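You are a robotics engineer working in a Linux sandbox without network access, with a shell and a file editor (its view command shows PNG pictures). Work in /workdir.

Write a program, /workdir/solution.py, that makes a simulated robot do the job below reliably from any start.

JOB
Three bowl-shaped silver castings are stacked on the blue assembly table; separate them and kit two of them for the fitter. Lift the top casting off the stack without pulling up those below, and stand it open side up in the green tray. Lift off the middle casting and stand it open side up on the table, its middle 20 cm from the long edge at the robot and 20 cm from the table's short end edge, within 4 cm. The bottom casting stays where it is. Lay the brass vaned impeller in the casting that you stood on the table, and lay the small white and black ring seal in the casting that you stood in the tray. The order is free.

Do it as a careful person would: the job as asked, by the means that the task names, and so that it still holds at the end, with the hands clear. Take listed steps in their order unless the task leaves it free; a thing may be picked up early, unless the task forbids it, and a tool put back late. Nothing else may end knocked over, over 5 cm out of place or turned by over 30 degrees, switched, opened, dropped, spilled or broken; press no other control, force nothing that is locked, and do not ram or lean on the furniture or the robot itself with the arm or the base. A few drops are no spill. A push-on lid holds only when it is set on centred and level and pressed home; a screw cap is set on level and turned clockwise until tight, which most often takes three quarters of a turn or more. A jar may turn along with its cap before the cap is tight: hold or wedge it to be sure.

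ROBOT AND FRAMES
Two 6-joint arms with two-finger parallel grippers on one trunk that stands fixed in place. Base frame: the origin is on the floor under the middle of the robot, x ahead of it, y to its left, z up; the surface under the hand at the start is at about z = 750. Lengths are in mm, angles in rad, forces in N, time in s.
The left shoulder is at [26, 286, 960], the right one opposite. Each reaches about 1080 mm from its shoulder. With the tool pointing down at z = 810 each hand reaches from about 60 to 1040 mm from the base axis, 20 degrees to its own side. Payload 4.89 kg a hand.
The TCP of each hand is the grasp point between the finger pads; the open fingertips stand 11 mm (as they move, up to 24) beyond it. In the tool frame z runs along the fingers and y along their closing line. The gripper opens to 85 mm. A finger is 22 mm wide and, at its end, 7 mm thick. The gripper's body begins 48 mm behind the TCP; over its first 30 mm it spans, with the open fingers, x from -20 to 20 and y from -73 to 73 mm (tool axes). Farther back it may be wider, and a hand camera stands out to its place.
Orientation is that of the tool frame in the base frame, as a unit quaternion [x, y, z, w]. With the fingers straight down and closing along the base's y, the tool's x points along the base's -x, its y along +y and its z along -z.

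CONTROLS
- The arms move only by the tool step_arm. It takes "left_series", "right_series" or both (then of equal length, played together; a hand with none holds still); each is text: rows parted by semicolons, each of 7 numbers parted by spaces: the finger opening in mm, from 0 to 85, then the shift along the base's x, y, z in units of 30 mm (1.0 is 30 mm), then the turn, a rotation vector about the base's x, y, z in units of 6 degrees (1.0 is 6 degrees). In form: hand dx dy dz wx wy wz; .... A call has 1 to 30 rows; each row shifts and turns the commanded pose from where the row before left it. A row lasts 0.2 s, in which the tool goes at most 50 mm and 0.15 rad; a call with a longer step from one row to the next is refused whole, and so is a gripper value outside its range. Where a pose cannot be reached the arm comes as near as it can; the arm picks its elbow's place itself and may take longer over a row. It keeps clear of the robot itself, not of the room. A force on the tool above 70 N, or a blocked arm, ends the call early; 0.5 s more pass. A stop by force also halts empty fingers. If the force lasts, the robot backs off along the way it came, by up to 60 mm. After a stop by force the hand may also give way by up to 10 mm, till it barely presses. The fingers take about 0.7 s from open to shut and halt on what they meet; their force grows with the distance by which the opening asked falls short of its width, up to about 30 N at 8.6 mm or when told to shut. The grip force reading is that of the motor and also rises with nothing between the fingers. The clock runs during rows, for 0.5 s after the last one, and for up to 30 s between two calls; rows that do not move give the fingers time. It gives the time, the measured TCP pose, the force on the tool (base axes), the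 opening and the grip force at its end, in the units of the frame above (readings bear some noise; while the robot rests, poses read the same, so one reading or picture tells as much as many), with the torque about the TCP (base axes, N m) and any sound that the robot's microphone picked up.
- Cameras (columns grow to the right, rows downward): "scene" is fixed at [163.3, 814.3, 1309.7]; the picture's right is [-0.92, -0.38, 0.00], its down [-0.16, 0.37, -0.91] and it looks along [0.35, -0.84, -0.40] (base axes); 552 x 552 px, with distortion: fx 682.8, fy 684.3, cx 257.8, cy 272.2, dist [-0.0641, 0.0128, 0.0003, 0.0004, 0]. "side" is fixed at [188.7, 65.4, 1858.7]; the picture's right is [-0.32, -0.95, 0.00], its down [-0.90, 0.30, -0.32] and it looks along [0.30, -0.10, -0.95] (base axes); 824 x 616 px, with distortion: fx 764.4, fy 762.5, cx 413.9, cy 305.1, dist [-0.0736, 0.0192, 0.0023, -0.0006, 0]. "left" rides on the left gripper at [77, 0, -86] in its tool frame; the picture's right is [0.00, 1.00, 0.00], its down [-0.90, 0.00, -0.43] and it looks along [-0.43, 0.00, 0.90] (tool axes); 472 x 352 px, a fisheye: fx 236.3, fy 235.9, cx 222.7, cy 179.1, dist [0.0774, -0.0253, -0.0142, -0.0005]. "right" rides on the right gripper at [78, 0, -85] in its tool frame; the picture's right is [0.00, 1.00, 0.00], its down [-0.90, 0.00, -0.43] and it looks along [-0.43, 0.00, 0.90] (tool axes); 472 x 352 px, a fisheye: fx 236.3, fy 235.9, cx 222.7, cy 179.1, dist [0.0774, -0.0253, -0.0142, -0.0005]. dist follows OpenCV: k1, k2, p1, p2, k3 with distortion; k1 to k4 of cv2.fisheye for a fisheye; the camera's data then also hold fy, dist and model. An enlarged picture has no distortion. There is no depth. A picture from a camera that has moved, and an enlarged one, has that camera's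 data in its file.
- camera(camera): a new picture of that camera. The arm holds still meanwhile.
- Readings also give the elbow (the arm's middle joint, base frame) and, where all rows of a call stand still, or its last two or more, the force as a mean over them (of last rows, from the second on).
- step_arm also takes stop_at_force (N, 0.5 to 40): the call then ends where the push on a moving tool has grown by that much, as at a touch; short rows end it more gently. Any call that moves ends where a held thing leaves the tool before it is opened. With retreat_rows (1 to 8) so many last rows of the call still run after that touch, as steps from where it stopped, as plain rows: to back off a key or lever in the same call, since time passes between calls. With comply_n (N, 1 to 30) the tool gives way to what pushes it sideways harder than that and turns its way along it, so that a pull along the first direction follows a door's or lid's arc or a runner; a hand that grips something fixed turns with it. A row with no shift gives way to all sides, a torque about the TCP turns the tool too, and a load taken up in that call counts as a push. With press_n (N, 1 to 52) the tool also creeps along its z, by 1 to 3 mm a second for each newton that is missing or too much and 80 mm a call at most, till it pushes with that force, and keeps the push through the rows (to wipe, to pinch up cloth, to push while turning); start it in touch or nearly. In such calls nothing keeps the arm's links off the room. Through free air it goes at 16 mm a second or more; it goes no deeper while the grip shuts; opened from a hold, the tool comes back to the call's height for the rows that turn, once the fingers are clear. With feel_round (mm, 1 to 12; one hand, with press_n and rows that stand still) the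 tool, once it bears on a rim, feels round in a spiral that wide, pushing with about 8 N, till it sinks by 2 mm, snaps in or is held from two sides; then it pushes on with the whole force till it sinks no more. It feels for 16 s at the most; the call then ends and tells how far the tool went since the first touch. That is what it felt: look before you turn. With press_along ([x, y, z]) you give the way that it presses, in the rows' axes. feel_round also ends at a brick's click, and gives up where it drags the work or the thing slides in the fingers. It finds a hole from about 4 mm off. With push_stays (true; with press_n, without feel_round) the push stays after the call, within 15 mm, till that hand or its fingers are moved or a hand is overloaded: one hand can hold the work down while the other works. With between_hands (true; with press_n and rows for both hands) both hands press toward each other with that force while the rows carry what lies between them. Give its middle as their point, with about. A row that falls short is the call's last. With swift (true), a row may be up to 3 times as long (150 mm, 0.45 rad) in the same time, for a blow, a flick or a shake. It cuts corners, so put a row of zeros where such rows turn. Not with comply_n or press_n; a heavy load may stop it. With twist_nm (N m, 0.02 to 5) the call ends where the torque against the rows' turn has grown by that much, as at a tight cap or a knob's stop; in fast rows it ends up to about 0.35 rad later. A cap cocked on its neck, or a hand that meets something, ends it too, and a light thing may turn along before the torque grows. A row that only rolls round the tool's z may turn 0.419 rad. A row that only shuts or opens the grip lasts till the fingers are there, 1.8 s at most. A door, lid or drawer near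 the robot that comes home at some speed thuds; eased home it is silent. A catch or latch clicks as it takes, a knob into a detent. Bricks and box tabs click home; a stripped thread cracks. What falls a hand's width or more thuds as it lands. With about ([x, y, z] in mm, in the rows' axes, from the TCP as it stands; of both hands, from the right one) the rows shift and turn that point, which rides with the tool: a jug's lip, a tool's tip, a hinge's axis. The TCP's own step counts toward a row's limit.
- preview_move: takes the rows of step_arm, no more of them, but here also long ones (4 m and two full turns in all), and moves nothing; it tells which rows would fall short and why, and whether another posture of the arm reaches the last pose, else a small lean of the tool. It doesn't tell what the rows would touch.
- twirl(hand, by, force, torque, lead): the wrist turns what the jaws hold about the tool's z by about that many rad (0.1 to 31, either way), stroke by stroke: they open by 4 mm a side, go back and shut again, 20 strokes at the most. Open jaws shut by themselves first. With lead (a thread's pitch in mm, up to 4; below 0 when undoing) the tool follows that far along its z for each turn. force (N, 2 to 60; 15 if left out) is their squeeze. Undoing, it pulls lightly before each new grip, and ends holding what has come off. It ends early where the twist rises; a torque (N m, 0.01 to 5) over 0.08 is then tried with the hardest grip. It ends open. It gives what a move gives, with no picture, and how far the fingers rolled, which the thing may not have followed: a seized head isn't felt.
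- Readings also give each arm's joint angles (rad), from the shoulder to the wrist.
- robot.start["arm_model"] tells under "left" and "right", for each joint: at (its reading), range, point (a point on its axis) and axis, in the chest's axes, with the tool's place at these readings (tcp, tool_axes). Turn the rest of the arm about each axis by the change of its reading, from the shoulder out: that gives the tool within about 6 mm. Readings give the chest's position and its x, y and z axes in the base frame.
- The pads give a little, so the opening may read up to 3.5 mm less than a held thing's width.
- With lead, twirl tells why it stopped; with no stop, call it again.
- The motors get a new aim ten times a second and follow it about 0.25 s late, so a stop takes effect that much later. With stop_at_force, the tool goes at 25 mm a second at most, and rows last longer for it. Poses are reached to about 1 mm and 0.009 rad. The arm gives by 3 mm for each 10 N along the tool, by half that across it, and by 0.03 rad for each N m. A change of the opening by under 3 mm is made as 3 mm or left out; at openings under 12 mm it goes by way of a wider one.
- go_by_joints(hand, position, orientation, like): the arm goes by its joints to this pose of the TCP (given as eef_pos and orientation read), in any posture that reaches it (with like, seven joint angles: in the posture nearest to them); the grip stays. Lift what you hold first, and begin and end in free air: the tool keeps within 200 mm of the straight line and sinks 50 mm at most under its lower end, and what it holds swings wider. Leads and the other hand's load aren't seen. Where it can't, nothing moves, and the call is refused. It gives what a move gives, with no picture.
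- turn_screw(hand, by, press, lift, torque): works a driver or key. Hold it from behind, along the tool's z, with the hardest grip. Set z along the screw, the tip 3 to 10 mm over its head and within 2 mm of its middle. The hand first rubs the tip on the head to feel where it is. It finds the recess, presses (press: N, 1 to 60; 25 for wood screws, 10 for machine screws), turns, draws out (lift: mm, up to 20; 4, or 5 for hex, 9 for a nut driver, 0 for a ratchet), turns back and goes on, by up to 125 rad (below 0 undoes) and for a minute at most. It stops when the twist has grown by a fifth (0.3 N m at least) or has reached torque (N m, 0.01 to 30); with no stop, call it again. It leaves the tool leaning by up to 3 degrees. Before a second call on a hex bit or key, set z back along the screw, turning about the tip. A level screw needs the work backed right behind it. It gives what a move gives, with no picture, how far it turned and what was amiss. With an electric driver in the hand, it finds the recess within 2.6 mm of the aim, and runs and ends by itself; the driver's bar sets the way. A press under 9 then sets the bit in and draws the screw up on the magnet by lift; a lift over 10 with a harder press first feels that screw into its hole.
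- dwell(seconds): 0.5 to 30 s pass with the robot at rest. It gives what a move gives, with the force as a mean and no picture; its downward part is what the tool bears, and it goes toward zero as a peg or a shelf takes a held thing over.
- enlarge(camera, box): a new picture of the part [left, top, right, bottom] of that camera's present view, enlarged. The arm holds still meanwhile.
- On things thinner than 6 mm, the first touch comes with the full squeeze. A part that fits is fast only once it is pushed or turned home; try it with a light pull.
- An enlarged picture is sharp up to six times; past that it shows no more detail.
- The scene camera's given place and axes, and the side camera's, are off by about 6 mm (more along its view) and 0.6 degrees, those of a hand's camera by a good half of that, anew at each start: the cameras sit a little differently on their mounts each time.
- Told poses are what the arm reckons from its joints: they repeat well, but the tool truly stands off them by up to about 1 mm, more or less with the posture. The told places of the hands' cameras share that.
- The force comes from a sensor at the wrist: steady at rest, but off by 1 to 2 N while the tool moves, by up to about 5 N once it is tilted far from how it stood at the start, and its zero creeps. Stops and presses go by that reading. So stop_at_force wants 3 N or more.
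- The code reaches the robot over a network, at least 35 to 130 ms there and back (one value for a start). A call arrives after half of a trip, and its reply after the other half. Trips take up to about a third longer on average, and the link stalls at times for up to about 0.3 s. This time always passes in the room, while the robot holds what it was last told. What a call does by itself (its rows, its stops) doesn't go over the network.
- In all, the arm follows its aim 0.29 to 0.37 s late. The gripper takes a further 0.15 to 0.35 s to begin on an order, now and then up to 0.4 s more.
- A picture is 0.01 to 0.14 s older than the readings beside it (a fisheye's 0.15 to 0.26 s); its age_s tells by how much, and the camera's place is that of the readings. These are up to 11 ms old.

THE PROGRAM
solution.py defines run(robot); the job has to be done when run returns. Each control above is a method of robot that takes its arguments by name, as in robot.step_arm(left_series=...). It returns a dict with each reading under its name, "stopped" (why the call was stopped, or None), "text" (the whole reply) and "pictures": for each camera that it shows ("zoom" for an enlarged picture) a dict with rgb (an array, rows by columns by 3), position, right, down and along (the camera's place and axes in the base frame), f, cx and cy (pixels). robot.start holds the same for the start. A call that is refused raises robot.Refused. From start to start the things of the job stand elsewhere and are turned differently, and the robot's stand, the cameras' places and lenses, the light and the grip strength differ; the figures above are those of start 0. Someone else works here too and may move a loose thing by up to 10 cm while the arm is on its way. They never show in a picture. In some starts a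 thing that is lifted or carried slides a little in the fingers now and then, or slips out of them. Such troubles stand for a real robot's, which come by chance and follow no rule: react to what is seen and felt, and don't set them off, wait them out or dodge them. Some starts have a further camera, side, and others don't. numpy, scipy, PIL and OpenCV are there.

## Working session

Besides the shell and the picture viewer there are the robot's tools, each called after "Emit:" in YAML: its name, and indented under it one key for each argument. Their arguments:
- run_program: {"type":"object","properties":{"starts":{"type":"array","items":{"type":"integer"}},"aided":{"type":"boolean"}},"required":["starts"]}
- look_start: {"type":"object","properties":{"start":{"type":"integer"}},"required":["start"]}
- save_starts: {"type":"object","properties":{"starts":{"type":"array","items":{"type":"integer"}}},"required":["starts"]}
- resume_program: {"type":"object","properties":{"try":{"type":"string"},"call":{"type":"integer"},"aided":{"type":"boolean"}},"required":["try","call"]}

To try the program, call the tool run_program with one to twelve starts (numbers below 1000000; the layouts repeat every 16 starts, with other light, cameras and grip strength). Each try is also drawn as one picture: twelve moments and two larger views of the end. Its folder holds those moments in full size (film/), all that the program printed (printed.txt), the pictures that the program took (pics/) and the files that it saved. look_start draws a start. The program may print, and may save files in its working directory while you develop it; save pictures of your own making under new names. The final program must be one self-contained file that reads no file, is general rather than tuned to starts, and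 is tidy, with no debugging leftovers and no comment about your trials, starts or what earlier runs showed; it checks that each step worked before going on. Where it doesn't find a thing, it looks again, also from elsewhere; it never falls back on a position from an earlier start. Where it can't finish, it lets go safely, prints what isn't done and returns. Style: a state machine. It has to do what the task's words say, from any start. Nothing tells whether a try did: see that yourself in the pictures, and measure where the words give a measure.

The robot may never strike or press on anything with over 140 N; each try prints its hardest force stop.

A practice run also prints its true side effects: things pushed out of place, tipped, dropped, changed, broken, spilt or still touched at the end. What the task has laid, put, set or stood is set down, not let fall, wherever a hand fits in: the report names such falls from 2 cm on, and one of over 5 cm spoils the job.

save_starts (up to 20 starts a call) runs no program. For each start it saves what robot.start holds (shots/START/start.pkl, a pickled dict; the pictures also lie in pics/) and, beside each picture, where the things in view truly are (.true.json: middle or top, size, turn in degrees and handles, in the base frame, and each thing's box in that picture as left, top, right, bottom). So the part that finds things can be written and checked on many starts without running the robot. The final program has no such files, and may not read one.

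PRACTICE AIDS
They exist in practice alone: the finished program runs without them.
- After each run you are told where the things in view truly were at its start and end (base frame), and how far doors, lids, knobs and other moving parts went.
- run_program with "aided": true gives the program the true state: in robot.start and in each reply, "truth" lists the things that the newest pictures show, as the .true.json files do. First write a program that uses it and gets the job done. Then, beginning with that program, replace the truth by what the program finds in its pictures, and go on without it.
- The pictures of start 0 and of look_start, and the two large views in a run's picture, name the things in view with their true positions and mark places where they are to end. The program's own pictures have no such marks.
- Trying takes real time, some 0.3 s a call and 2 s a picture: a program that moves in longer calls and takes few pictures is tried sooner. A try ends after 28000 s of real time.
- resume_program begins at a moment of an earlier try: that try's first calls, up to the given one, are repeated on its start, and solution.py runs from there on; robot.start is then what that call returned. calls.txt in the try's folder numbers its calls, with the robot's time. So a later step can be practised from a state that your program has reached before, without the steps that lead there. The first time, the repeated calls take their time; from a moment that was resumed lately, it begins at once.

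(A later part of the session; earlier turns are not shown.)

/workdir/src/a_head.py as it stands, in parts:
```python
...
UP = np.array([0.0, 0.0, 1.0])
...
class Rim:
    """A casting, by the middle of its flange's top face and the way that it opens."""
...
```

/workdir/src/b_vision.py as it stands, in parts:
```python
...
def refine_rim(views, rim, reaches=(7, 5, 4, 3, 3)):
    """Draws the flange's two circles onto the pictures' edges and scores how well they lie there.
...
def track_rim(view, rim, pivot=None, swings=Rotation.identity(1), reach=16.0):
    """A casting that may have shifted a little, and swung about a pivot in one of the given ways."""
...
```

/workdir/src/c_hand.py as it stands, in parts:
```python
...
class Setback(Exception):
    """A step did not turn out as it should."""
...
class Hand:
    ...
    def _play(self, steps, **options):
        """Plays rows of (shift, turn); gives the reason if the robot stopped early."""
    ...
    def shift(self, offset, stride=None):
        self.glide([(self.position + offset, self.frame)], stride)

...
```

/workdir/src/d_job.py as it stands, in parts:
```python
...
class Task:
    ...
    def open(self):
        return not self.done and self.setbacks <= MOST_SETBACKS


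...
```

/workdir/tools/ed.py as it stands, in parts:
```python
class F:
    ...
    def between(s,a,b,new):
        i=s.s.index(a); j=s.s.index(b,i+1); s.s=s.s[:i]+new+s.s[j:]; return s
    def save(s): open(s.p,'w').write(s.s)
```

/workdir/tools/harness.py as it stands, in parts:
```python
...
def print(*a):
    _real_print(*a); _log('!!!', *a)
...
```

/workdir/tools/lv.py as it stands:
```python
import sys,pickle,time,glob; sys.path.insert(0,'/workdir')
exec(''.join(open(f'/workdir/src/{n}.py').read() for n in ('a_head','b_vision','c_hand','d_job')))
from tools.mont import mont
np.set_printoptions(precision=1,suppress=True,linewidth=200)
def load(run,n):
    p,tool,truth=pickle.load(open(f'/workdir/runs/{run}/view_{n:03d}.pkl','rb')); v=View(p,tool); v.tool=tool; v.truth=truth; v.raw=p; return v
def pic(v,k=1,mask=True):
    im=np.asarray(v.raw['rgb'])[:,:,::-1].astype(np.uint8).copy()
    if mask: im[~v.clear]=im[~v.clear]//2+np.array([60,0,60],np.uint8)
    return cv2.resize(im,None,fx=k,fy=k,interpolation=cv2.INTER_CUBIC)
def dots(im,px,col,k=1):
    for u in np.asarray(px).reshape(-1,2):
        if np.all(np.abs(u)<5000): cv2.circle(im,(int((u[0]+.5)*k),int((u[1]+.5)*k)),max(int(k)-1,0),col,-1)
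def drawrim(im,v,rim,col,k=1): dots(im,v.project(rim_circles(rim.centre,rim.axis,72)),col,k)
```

Emit:
run_program:
  starts: [0,2,4,5,8,9,13,20]
  aided: true

```text
start 0: the program ran to its end; ended at 262 s after 136 calls; force stops 0; side effects: none; picture: runs/014_start0/film.png
truly, at the start (base frame, mm): volute casting middle [517.0, -45.0, 897.0], turned -96.0 degrees; finished tray top [654.0, 247.0, 754.0], turned 116.0 degrees; volute casting middle [522.0, -54.0, 841.0], turned -90.0 degrees; brass impeller middle [363.0, -347.0, 758.0], turned 146.0 degrees; shaft seal middle [476.0, 73.0, 759.0], turned 120.0 degrees; cable hank middle [815.0, 336.0, 1135.0], turned -90.0 degrees; finished tray middle [654.0, 247.0, 770.0], turned 116.0 degrees; volute casting middle [520.0, -50.0, 781.0], turned -90.0 degrees; cable hank middle [815.0, 461.0, 1155.0], turned -90.0 degrees; submersible pump middle [427.0, 489.0, 904.0], turned -84.0 degrees
truly, at the end (base frame, mm): volute casting middle [645.0, 242.0, 785.0], turned -113.0 degrees; finished tray top [654.0, 247.0, 754.0], turned 116.0 degrees; volute casting middle [498.0, -269.0, 781.0], turned -120.0 degrees; line end top [550.0, -100.0, 750.0], turned -90.0 degrees; brass impeller middle [495.0, -271.0, 766.0], turned 143.0 degrees; shaft seal middle [646.0, 256.0, 771.0], turned 67.0 degrees; submersible pump middle [427.0, 489.0, 904.0], turned -84.0 degrees; submersible pump middle [429.0, 583.0, 890.0], turned -94.0 degrees; cable hank middle [815.0, 336.0, 1135.0], turned -90.0 degrees; cable hank middle [815.0, 461.0, 1155.0], turned -90.0 degrees; submersible pump middle [633.0, 532.0, 921.0], turned -96.0 degrees
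CARRY_PART (impeller): injected drop
done: stand the top casting in the tray
done: stand the middle casting on its spot
done: lay the impeller in the casting on the table
done: lay the seal in the casting in the tray

start 2: the program ran to its end; ended at 269 s after 138 calls; force stops 0; side effects: impeller was dropped, not set down; brass impeller was let fall 6 cm into its place; picture: runs/014_start2/film.png
truly, at the start (base frame, mm): volute casting middle [517.0, -45.0, 897.0], turned -96.0 degrees; finished tray top [739.0, 153.0, 754.0], turned 79.0 degrees; volute casting middle [522.0, -54.0, 841.0], turned -90.0 degrees; brass impeller middle [365.0, 93.0, 758.0], turned 78.0 degrees; shaft seal middle [341.0, -11.0, 759.0], turned -90.0 degrees; cable hank middle [815.0, 336.0, 1135.0], turned -90.0 degrees; cable hank middle [815.0, 461.0, 1155.0], turned -90.0 degrees; submersible pump middle [427.0, 489.0, 904.0], turned -84.0 degrees; submersible pump middle [633.0, 532.0, 921.0], turned -96.0 degrees; finished tray middle [739.0, 153.0, 770.0], turned 79.0 degrees; cable hank middle [815.0, 586.0, 1175.0], turned -90.0 degrees; volute casting middle [520.0, -50.0, 781.0], turned -90.0 degrees; submersible pump middle [429.0, 583.0, 890.0], turned -94.0 degrees
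truly, at the end (base frame, mm): volute casting middle [730.0, 149.0, 785.0], turned -114.0 degrees; finished tray top [739.0, 153.0, 754.0], turned 79.0 degrees; volute casting middle [499.0, -270.0, 781.0], turned -117.0 degrees; line end top [550.0, -100.0, 750.0], turned -90.0 degrees; brass impeller middle [494.0, -270.0, 766.0], turned 103.0 degrees; shaft seal middle [728.0, 163.0, 771.0], turned -179.0 degrees; submersible pump middle [427.0, 489.0, 904.0], turned -84.0 degrees; submersible pump middle [429.0, 583.0, 890.0], turned -94.0 degrees; cable hank middle [815.0, 336.0, 1135.0], turned -90.0 degrees; cable hank middle [815.0, 461.0, 1155.0], turned -90.0 degrees; submersible pump middle [633.0, 532.0, 921.0], turned -96.0 degrees
CARRY_PART (impeller): injected drop
done: stand the top casting in the tray
done: stand the middle casting on its spot
done: lay the impeller in the casting on the table
done: lay the seal in the casting in the tray

start 4: the program ran to its end; ended at 269 s after 122 calls; force stops 1, the hardest at 74 N; side effects: none; picture: runs/014_start4/film.png
truly, at the start (base frame, mm): volute casting middle [567.0, 5.0, 897.0], turned -96.0 degrees; finished tray top [470.0, 286.0, 754.0], turned -114.0 degrees; volute casting middle [572.0, -4.0, 841.0], turned -90.0 degrees; brass impeller middle [406.0, -230.0, 758.0], turned -4.0 degrees; shaft seal middle [426.0, 2.0, 759.0], turned -85.0 degrees; cable hank middle [865.0, 386.0, 1135.0], turned -90.0 degrees; finished tray middle [470.0, 286.0, 770.0], turned -114.0 degrees; volute casting middle [570.0, 0.0, 781.0], turned -90.0 degrees; cable hank middle [865.0, 511.0, 1155.0], turned -90.0 degrees; submersible pump middle [477.0, 539.0, 904.0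], turned -84.0 degrees
truly, at the end (base frame, mm): volute casting middle [459.0, 259.0, 785.0], turned -94.0 degrees; finished tray top [470.0, 286.0, 754.0], turned -114.0 degrees; volute casting middle [552.0, -220.0, 781.0], turned -118.0 degrees; line end top [600.0, -50.0, 750.0], turned -90.0 degrees; brass impeller middle [550.0, -221.0, 766.0], turned -5.0 degrees; shaft seal middle [458.0, 275.0, 771.0], turned -175.0 degrees; submersible pump middle [477.0, 539.0, 904.0], turned -84.0 degrees; submersible pump middle [479.0, 633.0, 890.0], turned -94.0 degrees; finished tray middle [470.0, 286.0, 770.0], turned -114.0 degrees
CARRY_PART (seal): stopped in row 7 (left hand): the force on the tool passed its limit at 74 N (the readings are from after the stop); the commanded pose is now the measured one
done: stand the top casting in the tray
done: stand the middle casting on its spot
done: lay the impeller in the casting on the table
done: lay the seal in the casting in the tray

start 5: the program ran to its end; ended at 281 s after 143 calls; force stops 2, the hardest at 70 N; side effects: seal tipped; picture: runs/014_start5/film.png
truly, at the start (base frame, mm): volute casting middle [567.0, 55.0, 897.0], turned -96.0 degrees; finished tray top [682.0, 289.0, 754.0], turned 96.0 degrees; volute casting middle [572.0, 46.0, 841.0], turned -90.0 degrees; brass impeller middle [438.0, 66.0, 758.0], turned 90.0 degrees; shaft seal middle [418.0, 173.0, 759.0], turned 99.0 degrees; volute casting middle [570.0, 50.0, 781.0], turned -90.0 degrees; submersible pump middle [477.0, 589.0, 904.0], turned -84.0 degrees; cable hank middle [865.0, 436.0, 1135.0], turned -90.0 degrees
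truly, at the end (base frame, mm): volute casting middle [670.0, 286.0, 785.0], turned -115.0 degrees; finished tray top [682.0, 289.0, 754.0], turned 96.0 degrees; volute casting middle [549.0, -167.0, 781.0], turned -117.0 degrees; line end top [600.0, 0.0, 750.0], turned -90.0 degrees; brass impeller middle [546.0, -166.0, 766.0], turned 91.0 degrees; shaft seal middle [424.0, 178.0, 762.0], turned -180.0 degrees; submersible pump middle [477.0, 589.0, 904.0], turned -84.0 degrees
GRIP_PART (seal): the fingers shut to 0 mm, which is not the seal
CARRY_PART (seal): the left hand did not get to [459.  -2. 791.]
CARRY_PART (seal): the left hand did not get to [441.   6. 855.]
LAY_PART (seal): the hand met something above the place
LAY_PART (seal): the hand met something above the place
LAY_PART (seal): the hand met something above the place
LAY_PART (seal): the hand met something above the place
LAY_PART (seal): the hand met something above the place
done: stand the top casting in the tray
done: stand the middle casting on its spot
done: lay the impeller in the casting on the table
NOT DONE: lay the seal in the casting in the tray

start 8: the program ran to its end; ended at 346 s after 175 calls; force stops 0; side effects: none; picture: runs/014_start8/film.png
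truly, at the start (base frame, mm): volute casting middle [517.0, 5.0, 897.0], turned -96.0 degrees; finished tray top [695.0, 356.0, 754.0], turned 26.0 degrees; volute casting middle [522.0, -4.0, 841.0], turned -90.0 degrees; line end top [550.0, -50.0, 750.0], turned -90.0 degrees; brass impeller middle [374.0, -226.0, 758.0], turned 168.0 degrees; shaft seal middle [397.0, 39.0, 759.0], turned -89.0 degrees; cable hank middle [815.0, 386.0, 1135.0], turned -90.0 degrees; volute casting middle [520.0, 0.0, 781.0], turned -90.0 degrees; cable hank middle [815.0, 511.0, 1155.0], turned -90.0 degrees
truly, at the end (base frame, mm): volute casting middle [667.0, 350.0, 785.0], turned -125.0 degrees; finished tray top [695.0, 356.0, 754.0], turned 26.0 degrees; volute casting middle [502.0, -218.0, 781.0], turned -120.0 degrees; line end top [550.0, -50.0, 750.0], turned -90.0 degrees; brass impeller middle [501.0, -218.0, 766.0], turned 161.0 degrees; shaft seal middle [667.0, 364.0, 771.0], turned 117.0 degrees; submersible pump middle [427.0, 539.0, 904.0], turned -84.0 degrees; cable hank middle [815.0, 386.0, 1135.0], turned -90.0 degrees; submersible pump middle [429.0, 633.0, 890.0], turned -94.0 degrees; cable hank middle [815.0, 511.0, 1155.0], turned -90.0 degrees
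GRIP_PART (impeller): the fingers shut to 46 mm, which is not the impeller
CARRY_PART (seal): injected drop
FIND_PART (seal): the seal is not where it was
FIND_PART (seal): the seal is not where it was
FIND_PART (seal): the seal is not where it was
done: stand the top casting in the tray
done: stand the middle casting on its spot
done: lay the impeller in the casting on the table
done: lay the seal in the casting in the tray

start 9: the program ran to its end; ended at 309 s after 157 calls; force stops 0; side effects: none; picture: runs/014_start9/film.png
truly, at the start (base frame, mm): volute casting middle [467.0, -45.0, 897.0], turned -96.0 degrees; finished tray top [394.0, 236.0, 754.0], turned 29.0 degrees; volute casting middle [472.0, -54.0, 841.0], turned -90.0 degrees; brass impeller middle [305.0, -180.0, 758.0], turned 120.0 degrees; shaft seal middle [292.0, 2.0, 759.0], turned 88.0 degrees; cable hank middle [765.0, 336.0, 1135.0], turned -90.0 degrees; volute casting middle [470.0, -50.0, 781.0], turned -90.0 degrees; finished tray middle [394.0, 236.0, 770.0], turned 29.0 degrees; cable hank middle [765.0, 461.0, 1155.0], turned -90.0 degrees
truly, at the end (base frame, mm): volute casting middle [365.0, 228.0, 785.0], turned -125.0 degrees; finished tray top [394.0, 236.0, 754.0], turned 29.0 degrees; volute casting middle [451.0, -269.0, 781.0], turned -118.0 degrees; line end top [500.0, -100.0, 750.0], turned -90.0 degrees; brass impeller middle [450.0, -269.0, 766.0], turned 120.0 degrees; shaft seal middle [363.0, 239.0, 771.0], turned 62.0 degrees; submersible pump middle [377.0, 489.0, 904.0], turned -84.0 degrees; cable hank middle [765.0, 336.0, 1135.0], turned -90.0 degrees; cable hank middle [765.0, 461.0, 1155.0], turned -90.0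 degrees; submersible pump middle [379.0, 583.0, 890.0], turned -94.0 degrees; submersible pump middle [583.0, 532.0, 921.0], turned -96.0 degrees
CARRY_PART (seal): injected drop
GRIP_PART (seal): the seal is not under the hand
GRIP_PART (seal): the fingers shut to 0 mm, which is not the seal
done: stand the top casting in the tray
done: stand the middle casting on its spot
done: lay the impeller in the casting on the table
done: lay the seal in the casting in the tray

start 13: the program ran to its end; ended at 276 s after 136 calls; force stops 0; side effects: none; picture: runs/014_start13/film.png
truly, at the start (base frame, mm): volute casting middle [567.0, -45.0, 897.0], turned -96.0 degrees; finished tray top [769.0, 205.0, 754.0], turned -165.0 degrees; volute casting middle [572.0, -54.0, 841.0], turned -90.0 degrees; line end top [600.0, -100.0, 750.0], turned -90.0 degrees; brass impeller middle [425.0, -317.0, 758.0], turned 95.0 degrees; shaft seal middle [410.0, -11.0, 759.0], turned -170.0 degrees; cable hank middle [865.0, 336.0, 1135.0], turned -90.0 degrees; volute casting middle [570.0, -50.0, 781.0], turned -90.0 degrees; finished tray middle [769.0, 205.0, 770.0], turned -165.0 degrees; cable hank middle [865.0, 461.0, 1155.0], turned -90.0 degrees; submersible pump middle [477.0, 489.0, 904.0], turned -84.0 degrees
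truly, at the end (base frame, mm): volute casting middle [739.0, 203.0, 785.0], turned -135.0 degrees; finished tray top [769.0, 205.0, 754.0], turned -165.0 degrees; volute casting middle [548.0, -266.0, 781.0], turned -120.0 degrees; line end top [600.0, -100.0, 750.0], turned -90.0 degrees; brass impeller middle [546.0, -266.0, 766.0], turned 97.0 degrees; shaft seal middle [739.0, 219.0, 771.0], turned 101.0 degrees; submersible pump middle [477.0, 489.0, 904.0], turned -84.0 degrees; submersible pump middle [479.0, 583.0, 890.0], turned -94.0 degrees
CARRY_PART (impeller): the right hand did not get to [ 528. -174.  812.]
CARRY_PART (impeller): the right hand did not get to [ 548. -266.  862.]
done: stand the top casting in the tray
done: stand the middle casting on its spot
done: lay the impeller in the casting on the table
done: lay the seal in the casting in the tray

start 20: the program ran to its end; ended at 276 s after 140 calls; force stops 0; side effects: none; picture: runs/014_start20/film.png
truly, at the start (base frame, mm): volute casting middle [567.0, 5.0, 897.0], turned -96.0 degrees; finished tray top [470.0, 286.0, 754.0], turned -114.0 degrees; volute casting middle [572.0, -4.0, 841.0], turned -90.0 degrees; brass impeller middle [406.0, -230.0, 758.0], turned -4.0 degrees; shaft seal middle [426.0, 2.0, 759.0], turned -85.0 degrees; volute casting middle [570.0, 0.0, 781.0], turned -90.0 degrees; finished tray middle [470.0, 286.0, 770.0], turned -114.0 degrees; cable hank middle [865.0, 386.0, 1135.0], turned -90.0 degrees
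truly, at the end (base frame, mm): volute casting middle [454.0, 258.0, 785.0], turned -93.0 degrees; finished tray top [470.0, 286.0, 754.0], turned -114.0 degrees; volute casting middle [549.0, -219.0, 781.0], turned -120.0 degrees; line end top [600.0, -50.0, 750.0], turned -90.0 degrees; brass impeller middle [548.0, -219.0, 766.0], turned -4.0 degrees; shaft seal middle [453.0, 273.0, 771.0], turned -151.0 degrees; submersible pump middle [477.0, 539.0, 904.0], turned -84.0 degrees; submersible pump middle [479.0, 633.0, 890.0], turned -94.0 degrees; finished tray middle [470.0, 286.0, 770.0], turned -114.0 degrees
CARRY_PART (seal): injected drop
done: stand the top casting in the tray
done: stand the middle casting on its spot
done: lay the impeller in the casting on the table
done: lay the seal in the casting in the tray
```

```bash
cd /workdir; awk '/> CARRY_PART impeller/{p=1} /> LAY_PART/{if(p)exit} p' runs/014_start13/log.txt | cut -c1-150 | head -20; echo; awk '/FAULT dropped/{p=1} /> CHECK_PART/{if(p)exit} p' runs/014_start2/log.txt | awk '/> GRIP_PART/{p=1} p' | grep -v -E 'find_|refine' | sed -E 's/vol:[^ ]+ //g; s/sha:.*//' | cut -c1-130; echo;  awk '/FAULT dropped/{p=1} /> GRIP_PART/{if(p)exit} p' runs/014_start8/log.txt | awk '/> FIND_PART/{p=1} /> RECOVER/{p=0} p' | sed -E 's/vol:[^ ]+ //g; s/bra:[^ ]+//; s/fin:[^ ]+//' | cut -c1-150 | head -30
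```

```text
  > CARRY_PART impeller t150
      #79 t153.8 r [ 527.7 -174.3  881.8] F [0.1, -0.7, -1.0] gap 59.7  
      #80 t156.0 r [ 528.1 -173.6  829.2] F [-8.0, 2.1, 43.2] gap 60.4  
!!! CARRY_PART (impeller): the right hand did not get to [ 528. -174.  812.]
  > RECOVER impeller t156
      #81 t157.3 r [ 528.3 -173.6  829.2] F [-7.4, 2.2, 43.1] gap 60.4  
  > CARRY_PART impeller t157
      #82 t159.9 r [ 547.2 -266.2  844.4] F [-0.3, -0.2, -1.1] gap 60.4  
!!! CARRY_PART (impeller): the right hand did not get to [ 548. -266.  862.]
  > RECOVER impeller t160
      #83 t161.3 r [ 547.2 -266.   844.1] F [-0.3, 0.2, -1.1] gap 60.4  
  > CARRY_PART impeller t161
      #84 t164.4 r [ 429.2 -371.6  854.7] F [0.4, 0.3, -0.9] gap 60.4  

  > GRIP_PART impeller t175
      #94 t176.7 r [ 526.2 -273.8  924.8] F [-0.9, -0.7, 0.1] gap 66.9  
      #95 t179.0 r [ 502.5 -273.1  846.2] F [-0.6, 0.3, 0.4] gap 66.9  
      #96 cam right bra:503,-273,766/0 
      #97 t180.6 r [ 505.6 -273.4  841.5] F [-0.8, -0.7, 0.1] gap 66.9  
      #98 t184.5 r [ 505.8 -273.3  786.8] F [0.0, 0.8, 0.3] gap 66.9 5.0 
      #99 t186.2 r [ 505.7 -273.3  786.9] F [-0.2, -0.5, 0.0] gap 58.5  
      #100 t188.3 r [ 505.7 -273.3  811.6] F [-0.7, 0.3, -1.2] gap 58.5  
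  > CARRY_PART impeller t188
      #101 t191.7 r [ 497.4 -269.4  869.6] F [-0.7, 0.3, -0.9] gap 58.5  
      #102 cam right bra:495,-269,848/0 
    track_rim(1) 0.0s: [ 498.  -269.6  812. ] tilt 0.9 score 0.94 err [-1.3  0.8  0. ]
  > LAY_PART impeller t192
      #103 t195.4 r [ 497.3 -269.7  801.8] F [-0.4, 0.6, 0.0] gap 58.5 4.0 
      #104 t198.6 r [ 497.8 -269.5  786.9] F [0.1, 0.0, 0.0] gap 58.5 3.5 stopped in row 13 (right hand): the force on the tool ch
      #105 t200.3 r [ 497.4 -269.8  787.1] F [0.2, 0.0, 0.1] gap 67.5  
      #106 t203.0 r [ 497.2 -269.7  867.1] F [-1.5, 0.2, -0.3] gap 67.5  

  > FIND_PART seal t234
      #122 t237.2 l [563.1  30.3 925. ] F [0.0, -0.3, 0.7] gap 85.2  
      #123 cam left  sha:540,30,767/0 
    find_seals(1) 0.1s: [(array([542.5,  31.3, 750. ]), 0.17, array([ 2.5,  1.3, -8. ]))]
    refine_rim(1) 0.0s: [522.7   3.4 810.3] tilt 5.1 score 0.69 err [ 0.2  0.6 -1.6]
    refine_rim(1) 0.0s: [666.9 351.1 816.6] tilt 0.1 score 0.99 err [-0.   1.1  0.6]
    find_seals_inside(1) 0.1s: []
    refine_rim(1) 0.0s: [ 500.2 -214.6  814.9] tilt 1.1 score 0.79 err [-2.3  3.2  2.9]
    find_seals_inside(1) 0.1s: []
!!! FIND_PART (seal): the seal is not where it was
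  > FIND_PART seal t250
      #131 t253.6 l [564.1  28.8 924.3] F [0.2, -0.2, 0.6] gap 85.2  
      #132 cam left  sha:540,30,767/0 
    find_seals(1) 0.1s: [(array([541.9,  31.9, 750. ]), 0.18, array([ 1.9,  1.9, -8. ]))]
    refine_rim(1) 0.0s: [522.3   3.1 810.7] tilt 5.8 score 0.69 err [ 0.   0.7 -1.2]
    refine_rim(1) 0.0s: [666.7 350.4 817.1] tilt 0.2 score 0.99 err [-0.2  0.3  1.1]
    find_seals_inside(1) 0.2s: []
    refine_rim(1) 0.0s: [ 500.  -214.7  815.1] tilt 1.2 score 0.80 err [-2.5  3.   3.1]
    find_seals_inside(1) 0.1s: []
!!! FIND_PART (seal): the seal is not where it was
  > FIND_PART seal t267
      #140 t270.1 l [564.9  30.4 923.7] F [-0.3, -0.2, 0.1] gap 85.2  
      #141 cam left  sha:540,30,767/0 
    find_seals(1) 0.1s: [(array([542.7,  31.5, 750. ]), 0.18, array([ 2.7,  1.5, -8. ]))]
    refine_rim(1) 0.0s: [521.3   3.  809.2] tilt 7.8 score 0.67 err [ 0.4  0.  -2.5]
    refine_rim(1) 0.0s: [667.1 351.4 816.4] tilt 0.2 score 0.99 err [0.2 1.4 0.4]
    find_seals_inside(1) 0.1s: []
    refine_rim(1) 0.0s: [ 500.8 -216.3  812.8] tilt 0.4 score 0.78 err [-1.3  1.6  0.8]
    find_seals_inside(1) 0.1s: []
!!! FIND_PART (seal): the seal is not where it was
```

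```bash
cd /workdir; cat > /tmp/e5.py <<'EOF'
import sys; sys.path.insert(0,'/workdir')
from tools.ed import F
c=F('c_hand')
c.between('        askew = (Rotation','    def shift(','''        short, askew = positions[-1] - self.position, (frames[-1] * Rotation.from_matrix(self.frame).inv()).as_rotvec()
        if np.linalg.norm(short) > 8 or np.linalg.norm(askew) > 0.08:
            self._play([(-short / 20, -askew / 20)] * 20)  # takes the commanded pose back to where the hand is
            raise Setback(f"the {self.side} hand did not get to {positions[-1].round()}")

''').save()
EOF
python3 /tmp/e5.py
python3 - <<'EOF'
import glob,re,collections,numpy as np
S=collections.defaultdict(list)
for f in sorted(glob.glob('/workdir/runs/01[1-4]_*/log.txt')):
    st='';n=0
    for l in open(f):
        if l.startswith('  > '): st=' '.join(l.split()[1:3])
        if l.startswith('      #'): n=int(l.split()[0][1:])
        m=re.match(r"    (find_rims\(\d\)|track_rim|refine_rim).*?score ([\d.]+)",l)
        if m and m.group(1)!='refine_rim' and not st.startswith('SURVEY'): S[st+' '+m.group(1)].append((float(m.group(2)),f.split('/')[-2],n))
for k,v in sorted(S.items()):
    v.sort(); print(k,len(v),'med',np.median([x[0] for x in v]),v[:3])
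EOF
cat > /tmp/v.py <<'EOF'
exec(open('/workdir/tools/lv.py').read())
v=load('014_start8',123); r=refine_rim([v],Rim(np.array([522.5,3,812.]),UP)); im=pic(v,2); drawrim(im,v,r,(0,0,255),2); cv2.imwrite('/workdir/v/a.png',im); print(r)
EOF
python3 /tmp/v.py
```

```text
CARRY_CASTING middle track_rim 97 med 0.9 [(0.49, '012_start2', 61), (0.54, '012_start2', 61), (0.64, '012_start2', 61)]
CARRY_CASTING top track_rim 102 med 0.9 [(0.54, '012_start11', 19), (0.56, '012_start11', 19), (0.61, '012_start11', 19)]
CARRY_PART impeller track_rim 41 med 0.94 [(0.9, '011_start39', 84), (0.9, '011_start6', 78), (0.91, '011_start15', 98)]
CARRY_PART seal track_rim 40 med 0.96 [(0.9, '012_start4', 127), (0.9, '013_start20', 231), (0.92, '012_start20', 100)]
CHECK_CASTING middle find_rims(1) 86 med 0.95 [(0.77, '013_start2', 137), (0.85, '011_start17', 61), (0.88, '011_start39', 63)]
CHECK_CASTING middle find_rims(2) 86 med 0.95 [(0.86, '011_start17', 63), (0.89, '011_start39', 65), (0.9, '011_start15', 65)]
CHECK_CASTING top find_rims(1) 43 med 0.95 [(0.9, '011_start28', 32), (0.9, '011_start3', 32), (0.91, '013_start5', 58)]
CHECK_CASTING top find_rims(2) 43 med 0.94 [(0.91, '011_start28', 34), (0.92, '012_start0', 58), (0.92, '013_start0', 34)]
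CHECK_PART impeller find_rims(1) 42 med 0.93 [(0.87, '011_start15', 105), (0.88, '011_start17', 85), (0.88, '011_start33', 85)]
CHECK_PART impeller find_rims(2) 42 med 0.93 [(0.85, '011_start17', 87), (0.86, '011_start15', 107), (0.89, '013_start14', 94)]
CHECK_PART seal find_rims(1) 40 med 0.95 [(0.89, '011_start28', 108), (0.89, '011_start3', 117), (0.9, '011_start44', 117)]
CHECK_PART seal find_rims(2) 40 med 0.95 [(0.9, '011_start28', 110), (0.91, '014_start9', 151), (0.92, '011_start23', 121)]
FIND_CASTING middle find_rims(1) 52 med 0.935 [(0.88, '011_start15', 39), (0.88, '012_start9', 61), (0.9, '011_start17', 37)]
FIND_CASTING middle find_rims(2) 52 med 0.94 [(0.88, '012_start9', 63), (0.9, '011_start33', 67), (0.91, '011_start15', 41)]
FIND_CASTING top find_rims(1) 52 med 0.97 [(0.42, '013_start2', 40), (0.86, '012_start0', 32), (0.89, '011_start28', 8)]
FIND_CASTING top find_rims(2) 50 med 0.98 [(0.86, '012_start0', 34), (0.91, '011_start28', 10), (0.91, '012_start5', 34)]
GRIP_CASTING middle track_rim 50 med 0.97 [(0.85, '012_start9', 66), (0.9, '013_start16', 69), (0.93, '012_start2', 52)]
GRIP_CASTING top track_rim 49 med 0.95 [(0.9, '012_start4', 37), (0.9, '012_start9', 13), (0.9, '013_start11', 15)]
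INSPECT seal find_rims(1) 41 med 0.93 [(0.88, '011_start15', 131), (0.89, '011_start39', 118), (0.89, '012_start0', 135)]
INSPECT seal find_rims(2) 41 med 0.93 [(0.89, '011_start15', 133), (0.89, '011_start39', 120), (0.89, '012_start0', 137)]
Rim(centre=array([524.3,   5.4, 811.8]), axis=array([-0.,  0.,  1.]), score=np.float64(0.9444444444444444))
```

View /workdir/v/a.png

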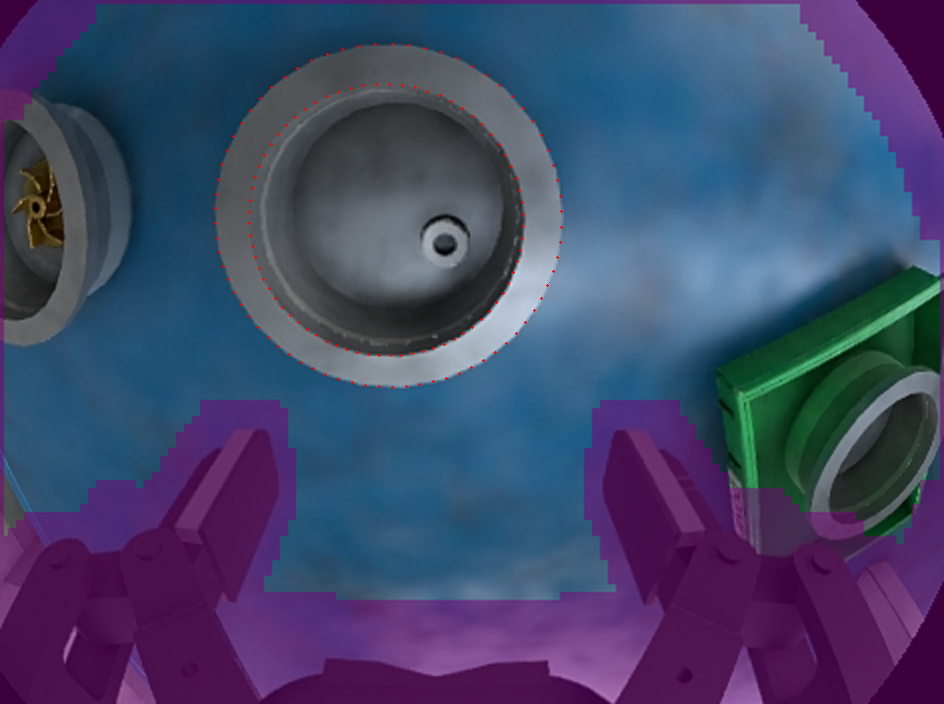

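```bash
cd /workdir; python3 - <<'EOF'
import sys; sys.path.insert(0,'/workdir')
from tools.ed import F
F('d_job').sub('seen = refine_rim([view], rim)','seen = track_rim(view, rim, reach=8.0)').save()
EOF
sed -n '/#14 /,/#23 /p' runs/012_start11/log.txt | cut -c1-150
cat > /tmp/v.py <<'EOF'
exec(open('/workdir/tools/lv.py').read())
v=load('012_start11',19); t=[t for t in v.truth if t['name']=='volute casting']; print(t)
im=pic(v,2); cv2.imwrite('/workdir/v/a.png',im)
EOF
python3 /tmp/v.py
```

```text
      #14 t27.9 l [582.3 -38.9 941.2] F [0.0, 1.6, 1.3] gap 44.4 5.0 
      #15 t29.2 l [582.3 -38.8 941.4] F [0.4, 1.8, 1.5] gap 44.4  
      #16 t31.1 l [582.2 -38.5 941.1] F [-0.2, 3.1, 1.4] gap 17.1  
      #17 t33.4 l [582.7 -39.1 963. ] F [0.4, 1.2, -3.3] gap 16.5  
      #18 t34.7 l [582.4 -38.7 962.9] F [0.3, 1.5, -3.0] gap 16.5  
  > CARRY_CASTING top t35
      #19 cam left vol:572,3,918/38 vol:572,-4,841/11 bra:415,-219,758/0 sha:391,162,759/0 vol:570,0,781/0 fin:740,196,770/0
    track_rim(1) 0.7s: [557.8   5.  923.2] tilt 33.8 score 0.56 err [ -1.1  -9.1 -20.5]
    track_rim(1) 0.7s: [558.7   4.1 922.3] tilt 32.0 score 0.54 err [ -0.5  -9.3 -22. ]
    track_rim(1) 0.7s: [558.5   7.4 907. ] tilt 34.7 score 0.61 err [  2.5  -3.1 -36.5]
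      #20 t43.6 l [684.3 161.8 856.9] F [0.6, -1.4, -3.1] gap 15.9  
      #21 cam left vol:741,187,846/2 vol:572,-4,841/11 bra:415,-219,758/0 sha:391,162,759/0 fin:740,196,770/0 vol:570,0,781/0
    track_rim(1) 0.6s: [741.1 186.4 876.3] tilt 2.7 score 0.88 err [-1.3 -0.1 -0.7]
    find_tray(1) 0.6s: (array([739.4, 195.4, 750. ]), -4, array([-0.6, -0.6,  0. ]))
      #22 t46.4 l [681.9 168.1 858.9] F [0.3, -1.4, -4.1] gap 15.9  
      #23 cam left vol:739,192,850/1 vol:572,-4,841/11 bra:415,-219,758/0 sha:391,162,759/0 fin:740,196,770/0 vol:570,0,781/0
[{'name': 'volute casting', 'centre': [572.0, 3.0, 918.0], 'size': [150.0, 150.0, 62.0], 'yaw': -100.0, 'tilt': 38, 'foot_top_z': [831.0, 1005.0]}, {'name': 'volute casting', 'centre': [572.0, -4.0, 841.0], 'size': [150.0, 150.0, 62.0], 'yaw': -91.0, 'tilt': 11, 'foot_top_z': [791.0, 891.0]}, {'name': 'volute casting', 'centre': [570.0, 0.0, 781.0], 'size': [150.0, 150.0, 62.0], 'yaw': -90.0, 'tilt': 0, 'foot_top_z': [750.0, 812.0]}]
```

View /workdir/v/a.png

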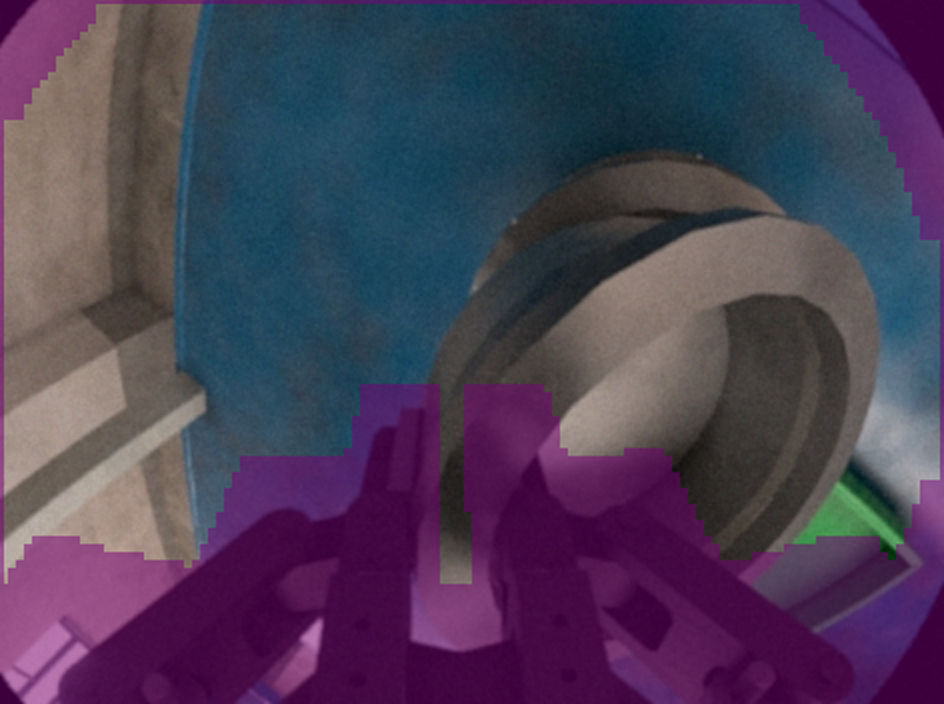

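```bash
cd /workdir && ls && wc -l src/*.py && cat tools/build.sh && cat src/a_head.py
```

```text
pics
runs
shots
solution.py
src
src_v1
src_v2
start0
tools
v
  170 src/a_head.py
  388 src/b_vision.py
  167 src/c_hand.py
  639 src/d_job.py
 1364 total
#!/bin/bash
cd /workdir; cat src/a_head.py src/b_vision.py src/c_hand.py src/d_job.py > solution.py
if [ "$1" != final ]; then cat tools/harness.py "$@" >> solution.py; echo "print_tail=None" >/dev/null; fi
python3 -m py_compile solution.py && rm -rf __pycache__ && wc -l solution.py
"""Unstack two castings and kit them with an impeller and a seal.

The left hand takes the top casting to the tray and lays the seal in it. The right hand takes the
middle casting to its spot on the table and lays the impeller in it. Everything is found in camera
pictures. Lengths are in mm, angles in rad and forces in N, in the base frame unless said otherwise.
"""
from dataclasses import dataclass
from enum import Enum, auto
from itertools import product

import cv2
import numpy as np
from scipy.optimize import least_squares
from scipy.spatial.transform import Rotation, Slerp

TABLE_Z = 750.0
SPOT_FROM_EDGES = 200.0

RIM_OUTER, RIM_INNER, BODY_RADIUS = 74.8, 58.5, 66.0
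CASTING_HEIGHT, CASTING_DEPTH, CASTING_WEIGHT = 62.0, 55.0, 4.4

TRAY_HALF = np.array([135.0, 105.0])
TRAY_LIP, TRAY_WALL, TRAY_HEIGHT, TRAY_FLOOR = 6.0, 11.0, 40.0, 4.0

UP = np.array([0.0, 0.0, 1.0])
FINGERS_DOWN = np.diag([-1.0, 1.0, -1.0])
CAMERA_IN_TOOL = np.array([77.0, 0.0, -86.0])
SIGHT_IN_TOOL = np.array([-0.2, 0.0, 0.98])
WIDE_OPEN = 85.0
FINGERTIP_OUTLINE = np.array([[-11, 42.5, -15.5], [-11, 42.5, 8.5], [11, 42.5, 8.5], [11, 49.5, 8.5], [11, 49.5, -3.5]])

STACK = ("top", "middle", "bottom")
WORK_LOW, WORK_HIGH = np.array([200.0, -520.0, TABLE_Z]), np.array([920.0, 500.0, TABLE_Z + 210])
PARKING = {"left": np.array([400.0, 380.0, 1190.0]), "right": np.array([400.0, -380.0, 1190.0])}
LOOKOUT_Z = 1150.0
LOOKOUTS = (("right", 420, -220), ("left", 460, 170), ("left", 560, 120), ("right", 570, -140),
            ("right", 390, -20), ("left", 360, 260), ("right", 600, -300))
HAND_SIDE = np.array([-0.34, -0.94, 0.0])  # the side of a casting that a hand holds if it can choose
YAW_LIMIT, WRIST_LEAN, TRAVEL_MARGIN = np.radians(110), np.radians(17), 24.0
GRIP_RADIUS, GRIP_DEPTH, GRIP_SLANT = 62.0, 23.0, np.radians(12)
WALL_OPENING, RELEASE_OPENING, WALL_GAP = 44.0, 38.0, (6.0, 26.0)
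STEEP, ON_ITS_SIDE = np.radians(50), np.radians(80)
LEAST_BITE = 27.0  # how far the fingertips must reach past the rim for a casting to be carried on
CLEAR_RIM = 0.7  # the share of a rim's visible outline that must lie on edges in the pictures
MOST_SETBACKS, MOST_STEPS = 6, 300


# ---------------------------------------------------------------------------------------- geometry

def unit(v):
    v = np.asarray(v, float)
    return v / np.maximum(np.linalg.norm(v, axis=-1, keepdims=True), 1e-9)


def heading(angle):
    return np.array([np.cos(angle), np.sin(angle), 0.0])


def at_height(point, z):
    return np.array([point[0], point[1], z], float)


def flat_distance(a, b):
    return float(np.hypot(a[0] - b[0], a[1] - b[1]))


def swing(a, b):
    """The shortest rotation that takes direction a to direction b."""
    pivot = np.cross(a, b)
    return Rotation.from_rotvec(unit(pivot) * np.arctan2(np.linalg.norm(pivot), a @ b))


def hoop(axis, count):
    """Unit vectors all round an axis, or round each of an array of axes."""
    first = unit(np.cross(axis, [0.936, 0.352, 0.0]))[..., None, :]
    second = np.cross(axis[..., None, :], first)
    angles = np.arange(count)[:, None] * 2 * np.pi / count
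    return np.cos(angles) * first + np.sin(angles) * second


def lattice(low, high, spacing):
    lines = [np.arange(a, b + spacing / 2, spacing) for a, b in zip(low, high)]
    return np.stack(np.meshgrid(*lines), -1).reshape(-1, len(lines))


def tool_frame(yaw, pointing=-UP):
    """The tool's axes: turned by yaw about the vertical, then leant to point the given way."""
    turn = swing(-UP, unit(pointing)) * Rotation.from_rotvec(UP * yaw)
    return turn.as_matrix() @ FINGERS_DOWN


def yaw_of(frame):
    x_axis = swing(frame[:, 2], -UP).apply(frame[:, 0].copy())
    return float(np.arctan2(-x_axis[1], -x_axis[0]))


def tip_reach(opening):
    """How far the fingertips stand beyond the TCP; the fingers swing on links as they shut."""
    return np.sqrt(57.5 ** 2 - (opening / 2 - 5.7) ** 2) - 33.0


def gripper_boxes(opening):
    """Finger, its root, knuckle, linkage, body and camera as (low, high) corners in tool x, |y| and z."""
    half, tip, back = opening / 2, tip_reach(opening), -300.0
    return np.array([[[-11, half, back], [11, half + 13, tip]],
                     [[-15, half, back], [15, half + 20, tip - 37]],
                     [[-15, half, back], [15, half + 32, tip - 46.5]],
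                     [[-20, 0, back], [20, 73, -48]],
                     [[-60, 0, back], [42, 45, -65]],
                     [[30, 0, back], [102, 22, -68]]], float)


@dataclass
class Rim:
    """A casting, by the middle of its flange's top face and the way that it opens."""
    centre: np.ndarray
    axis: np.ndarray
    score: float = 0.0

    @property
    def base(self):
        return self.centre - CASTING_HEIGHT * self.axis

    @property
    def floor(self):
        return self.centre - CASTING_DEPTH * self.axis

    @property
    def tilt(self):
        return float(np.arccos(np.clip(self.axis[2], -1, 1)))

    @property
    def lowest(self):
        return self.base[2] - BODY_RADIUS * np.sin(self.tilt)

    def moved(self, position, frame):
        return Rim(position + frame @ self.centre, frame @ self.axis, self.score)

    def seen_from(self, position, frame):
        return self.moved(-frame.T @ position, frame.T)

    def outline(self):
        spokes = hoop(self.axis, 72)
        rings = [(RIM_OUTER, 0), (RIM_OUTER, 8), (BODY_RADIUS, 35), (BODY_RADIUS, 60), (RIM_INNER, 0), (RIM_INNER, 48)]
        return np.vstack([self.centre - depth * self.axis + radius * spokes for radius, depth in rings])


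@dataclass
class Tray:
    centre: np.ndarray
    yaw: float

    def local(self, point):
        offset = at_height(point - self.centre, 0)
        return np.array([offset @ heading(self.yaw), offset @ heading(self.yaw + np.pi / 2)])

    def point(self, along, across):
        return self.centre + along * heading(self.yaw) + across * heading(self.yaw + np.pi / 2)

    def room(self, point):
        """The distance from a point to the nearest wall's inner face; below zero outside."""
        return float(np.min(TRAY_HALF - TRAY_WALL - np.abs(self.local(point))))

    def outline(self):
        run = np.linspace(-1, 1, 45)
        edges = [(t, s) for s in (-1, 1) for t in run] + [(s, t) for s in (-1, 1) for t in run]
        return np.array([self.point(*(half * edge)) + TRAY_HEIGHT * UP
                         for half in (TRAY_HALF, TRAY_HALF - TRAY_WALL) for edge in edges])
```

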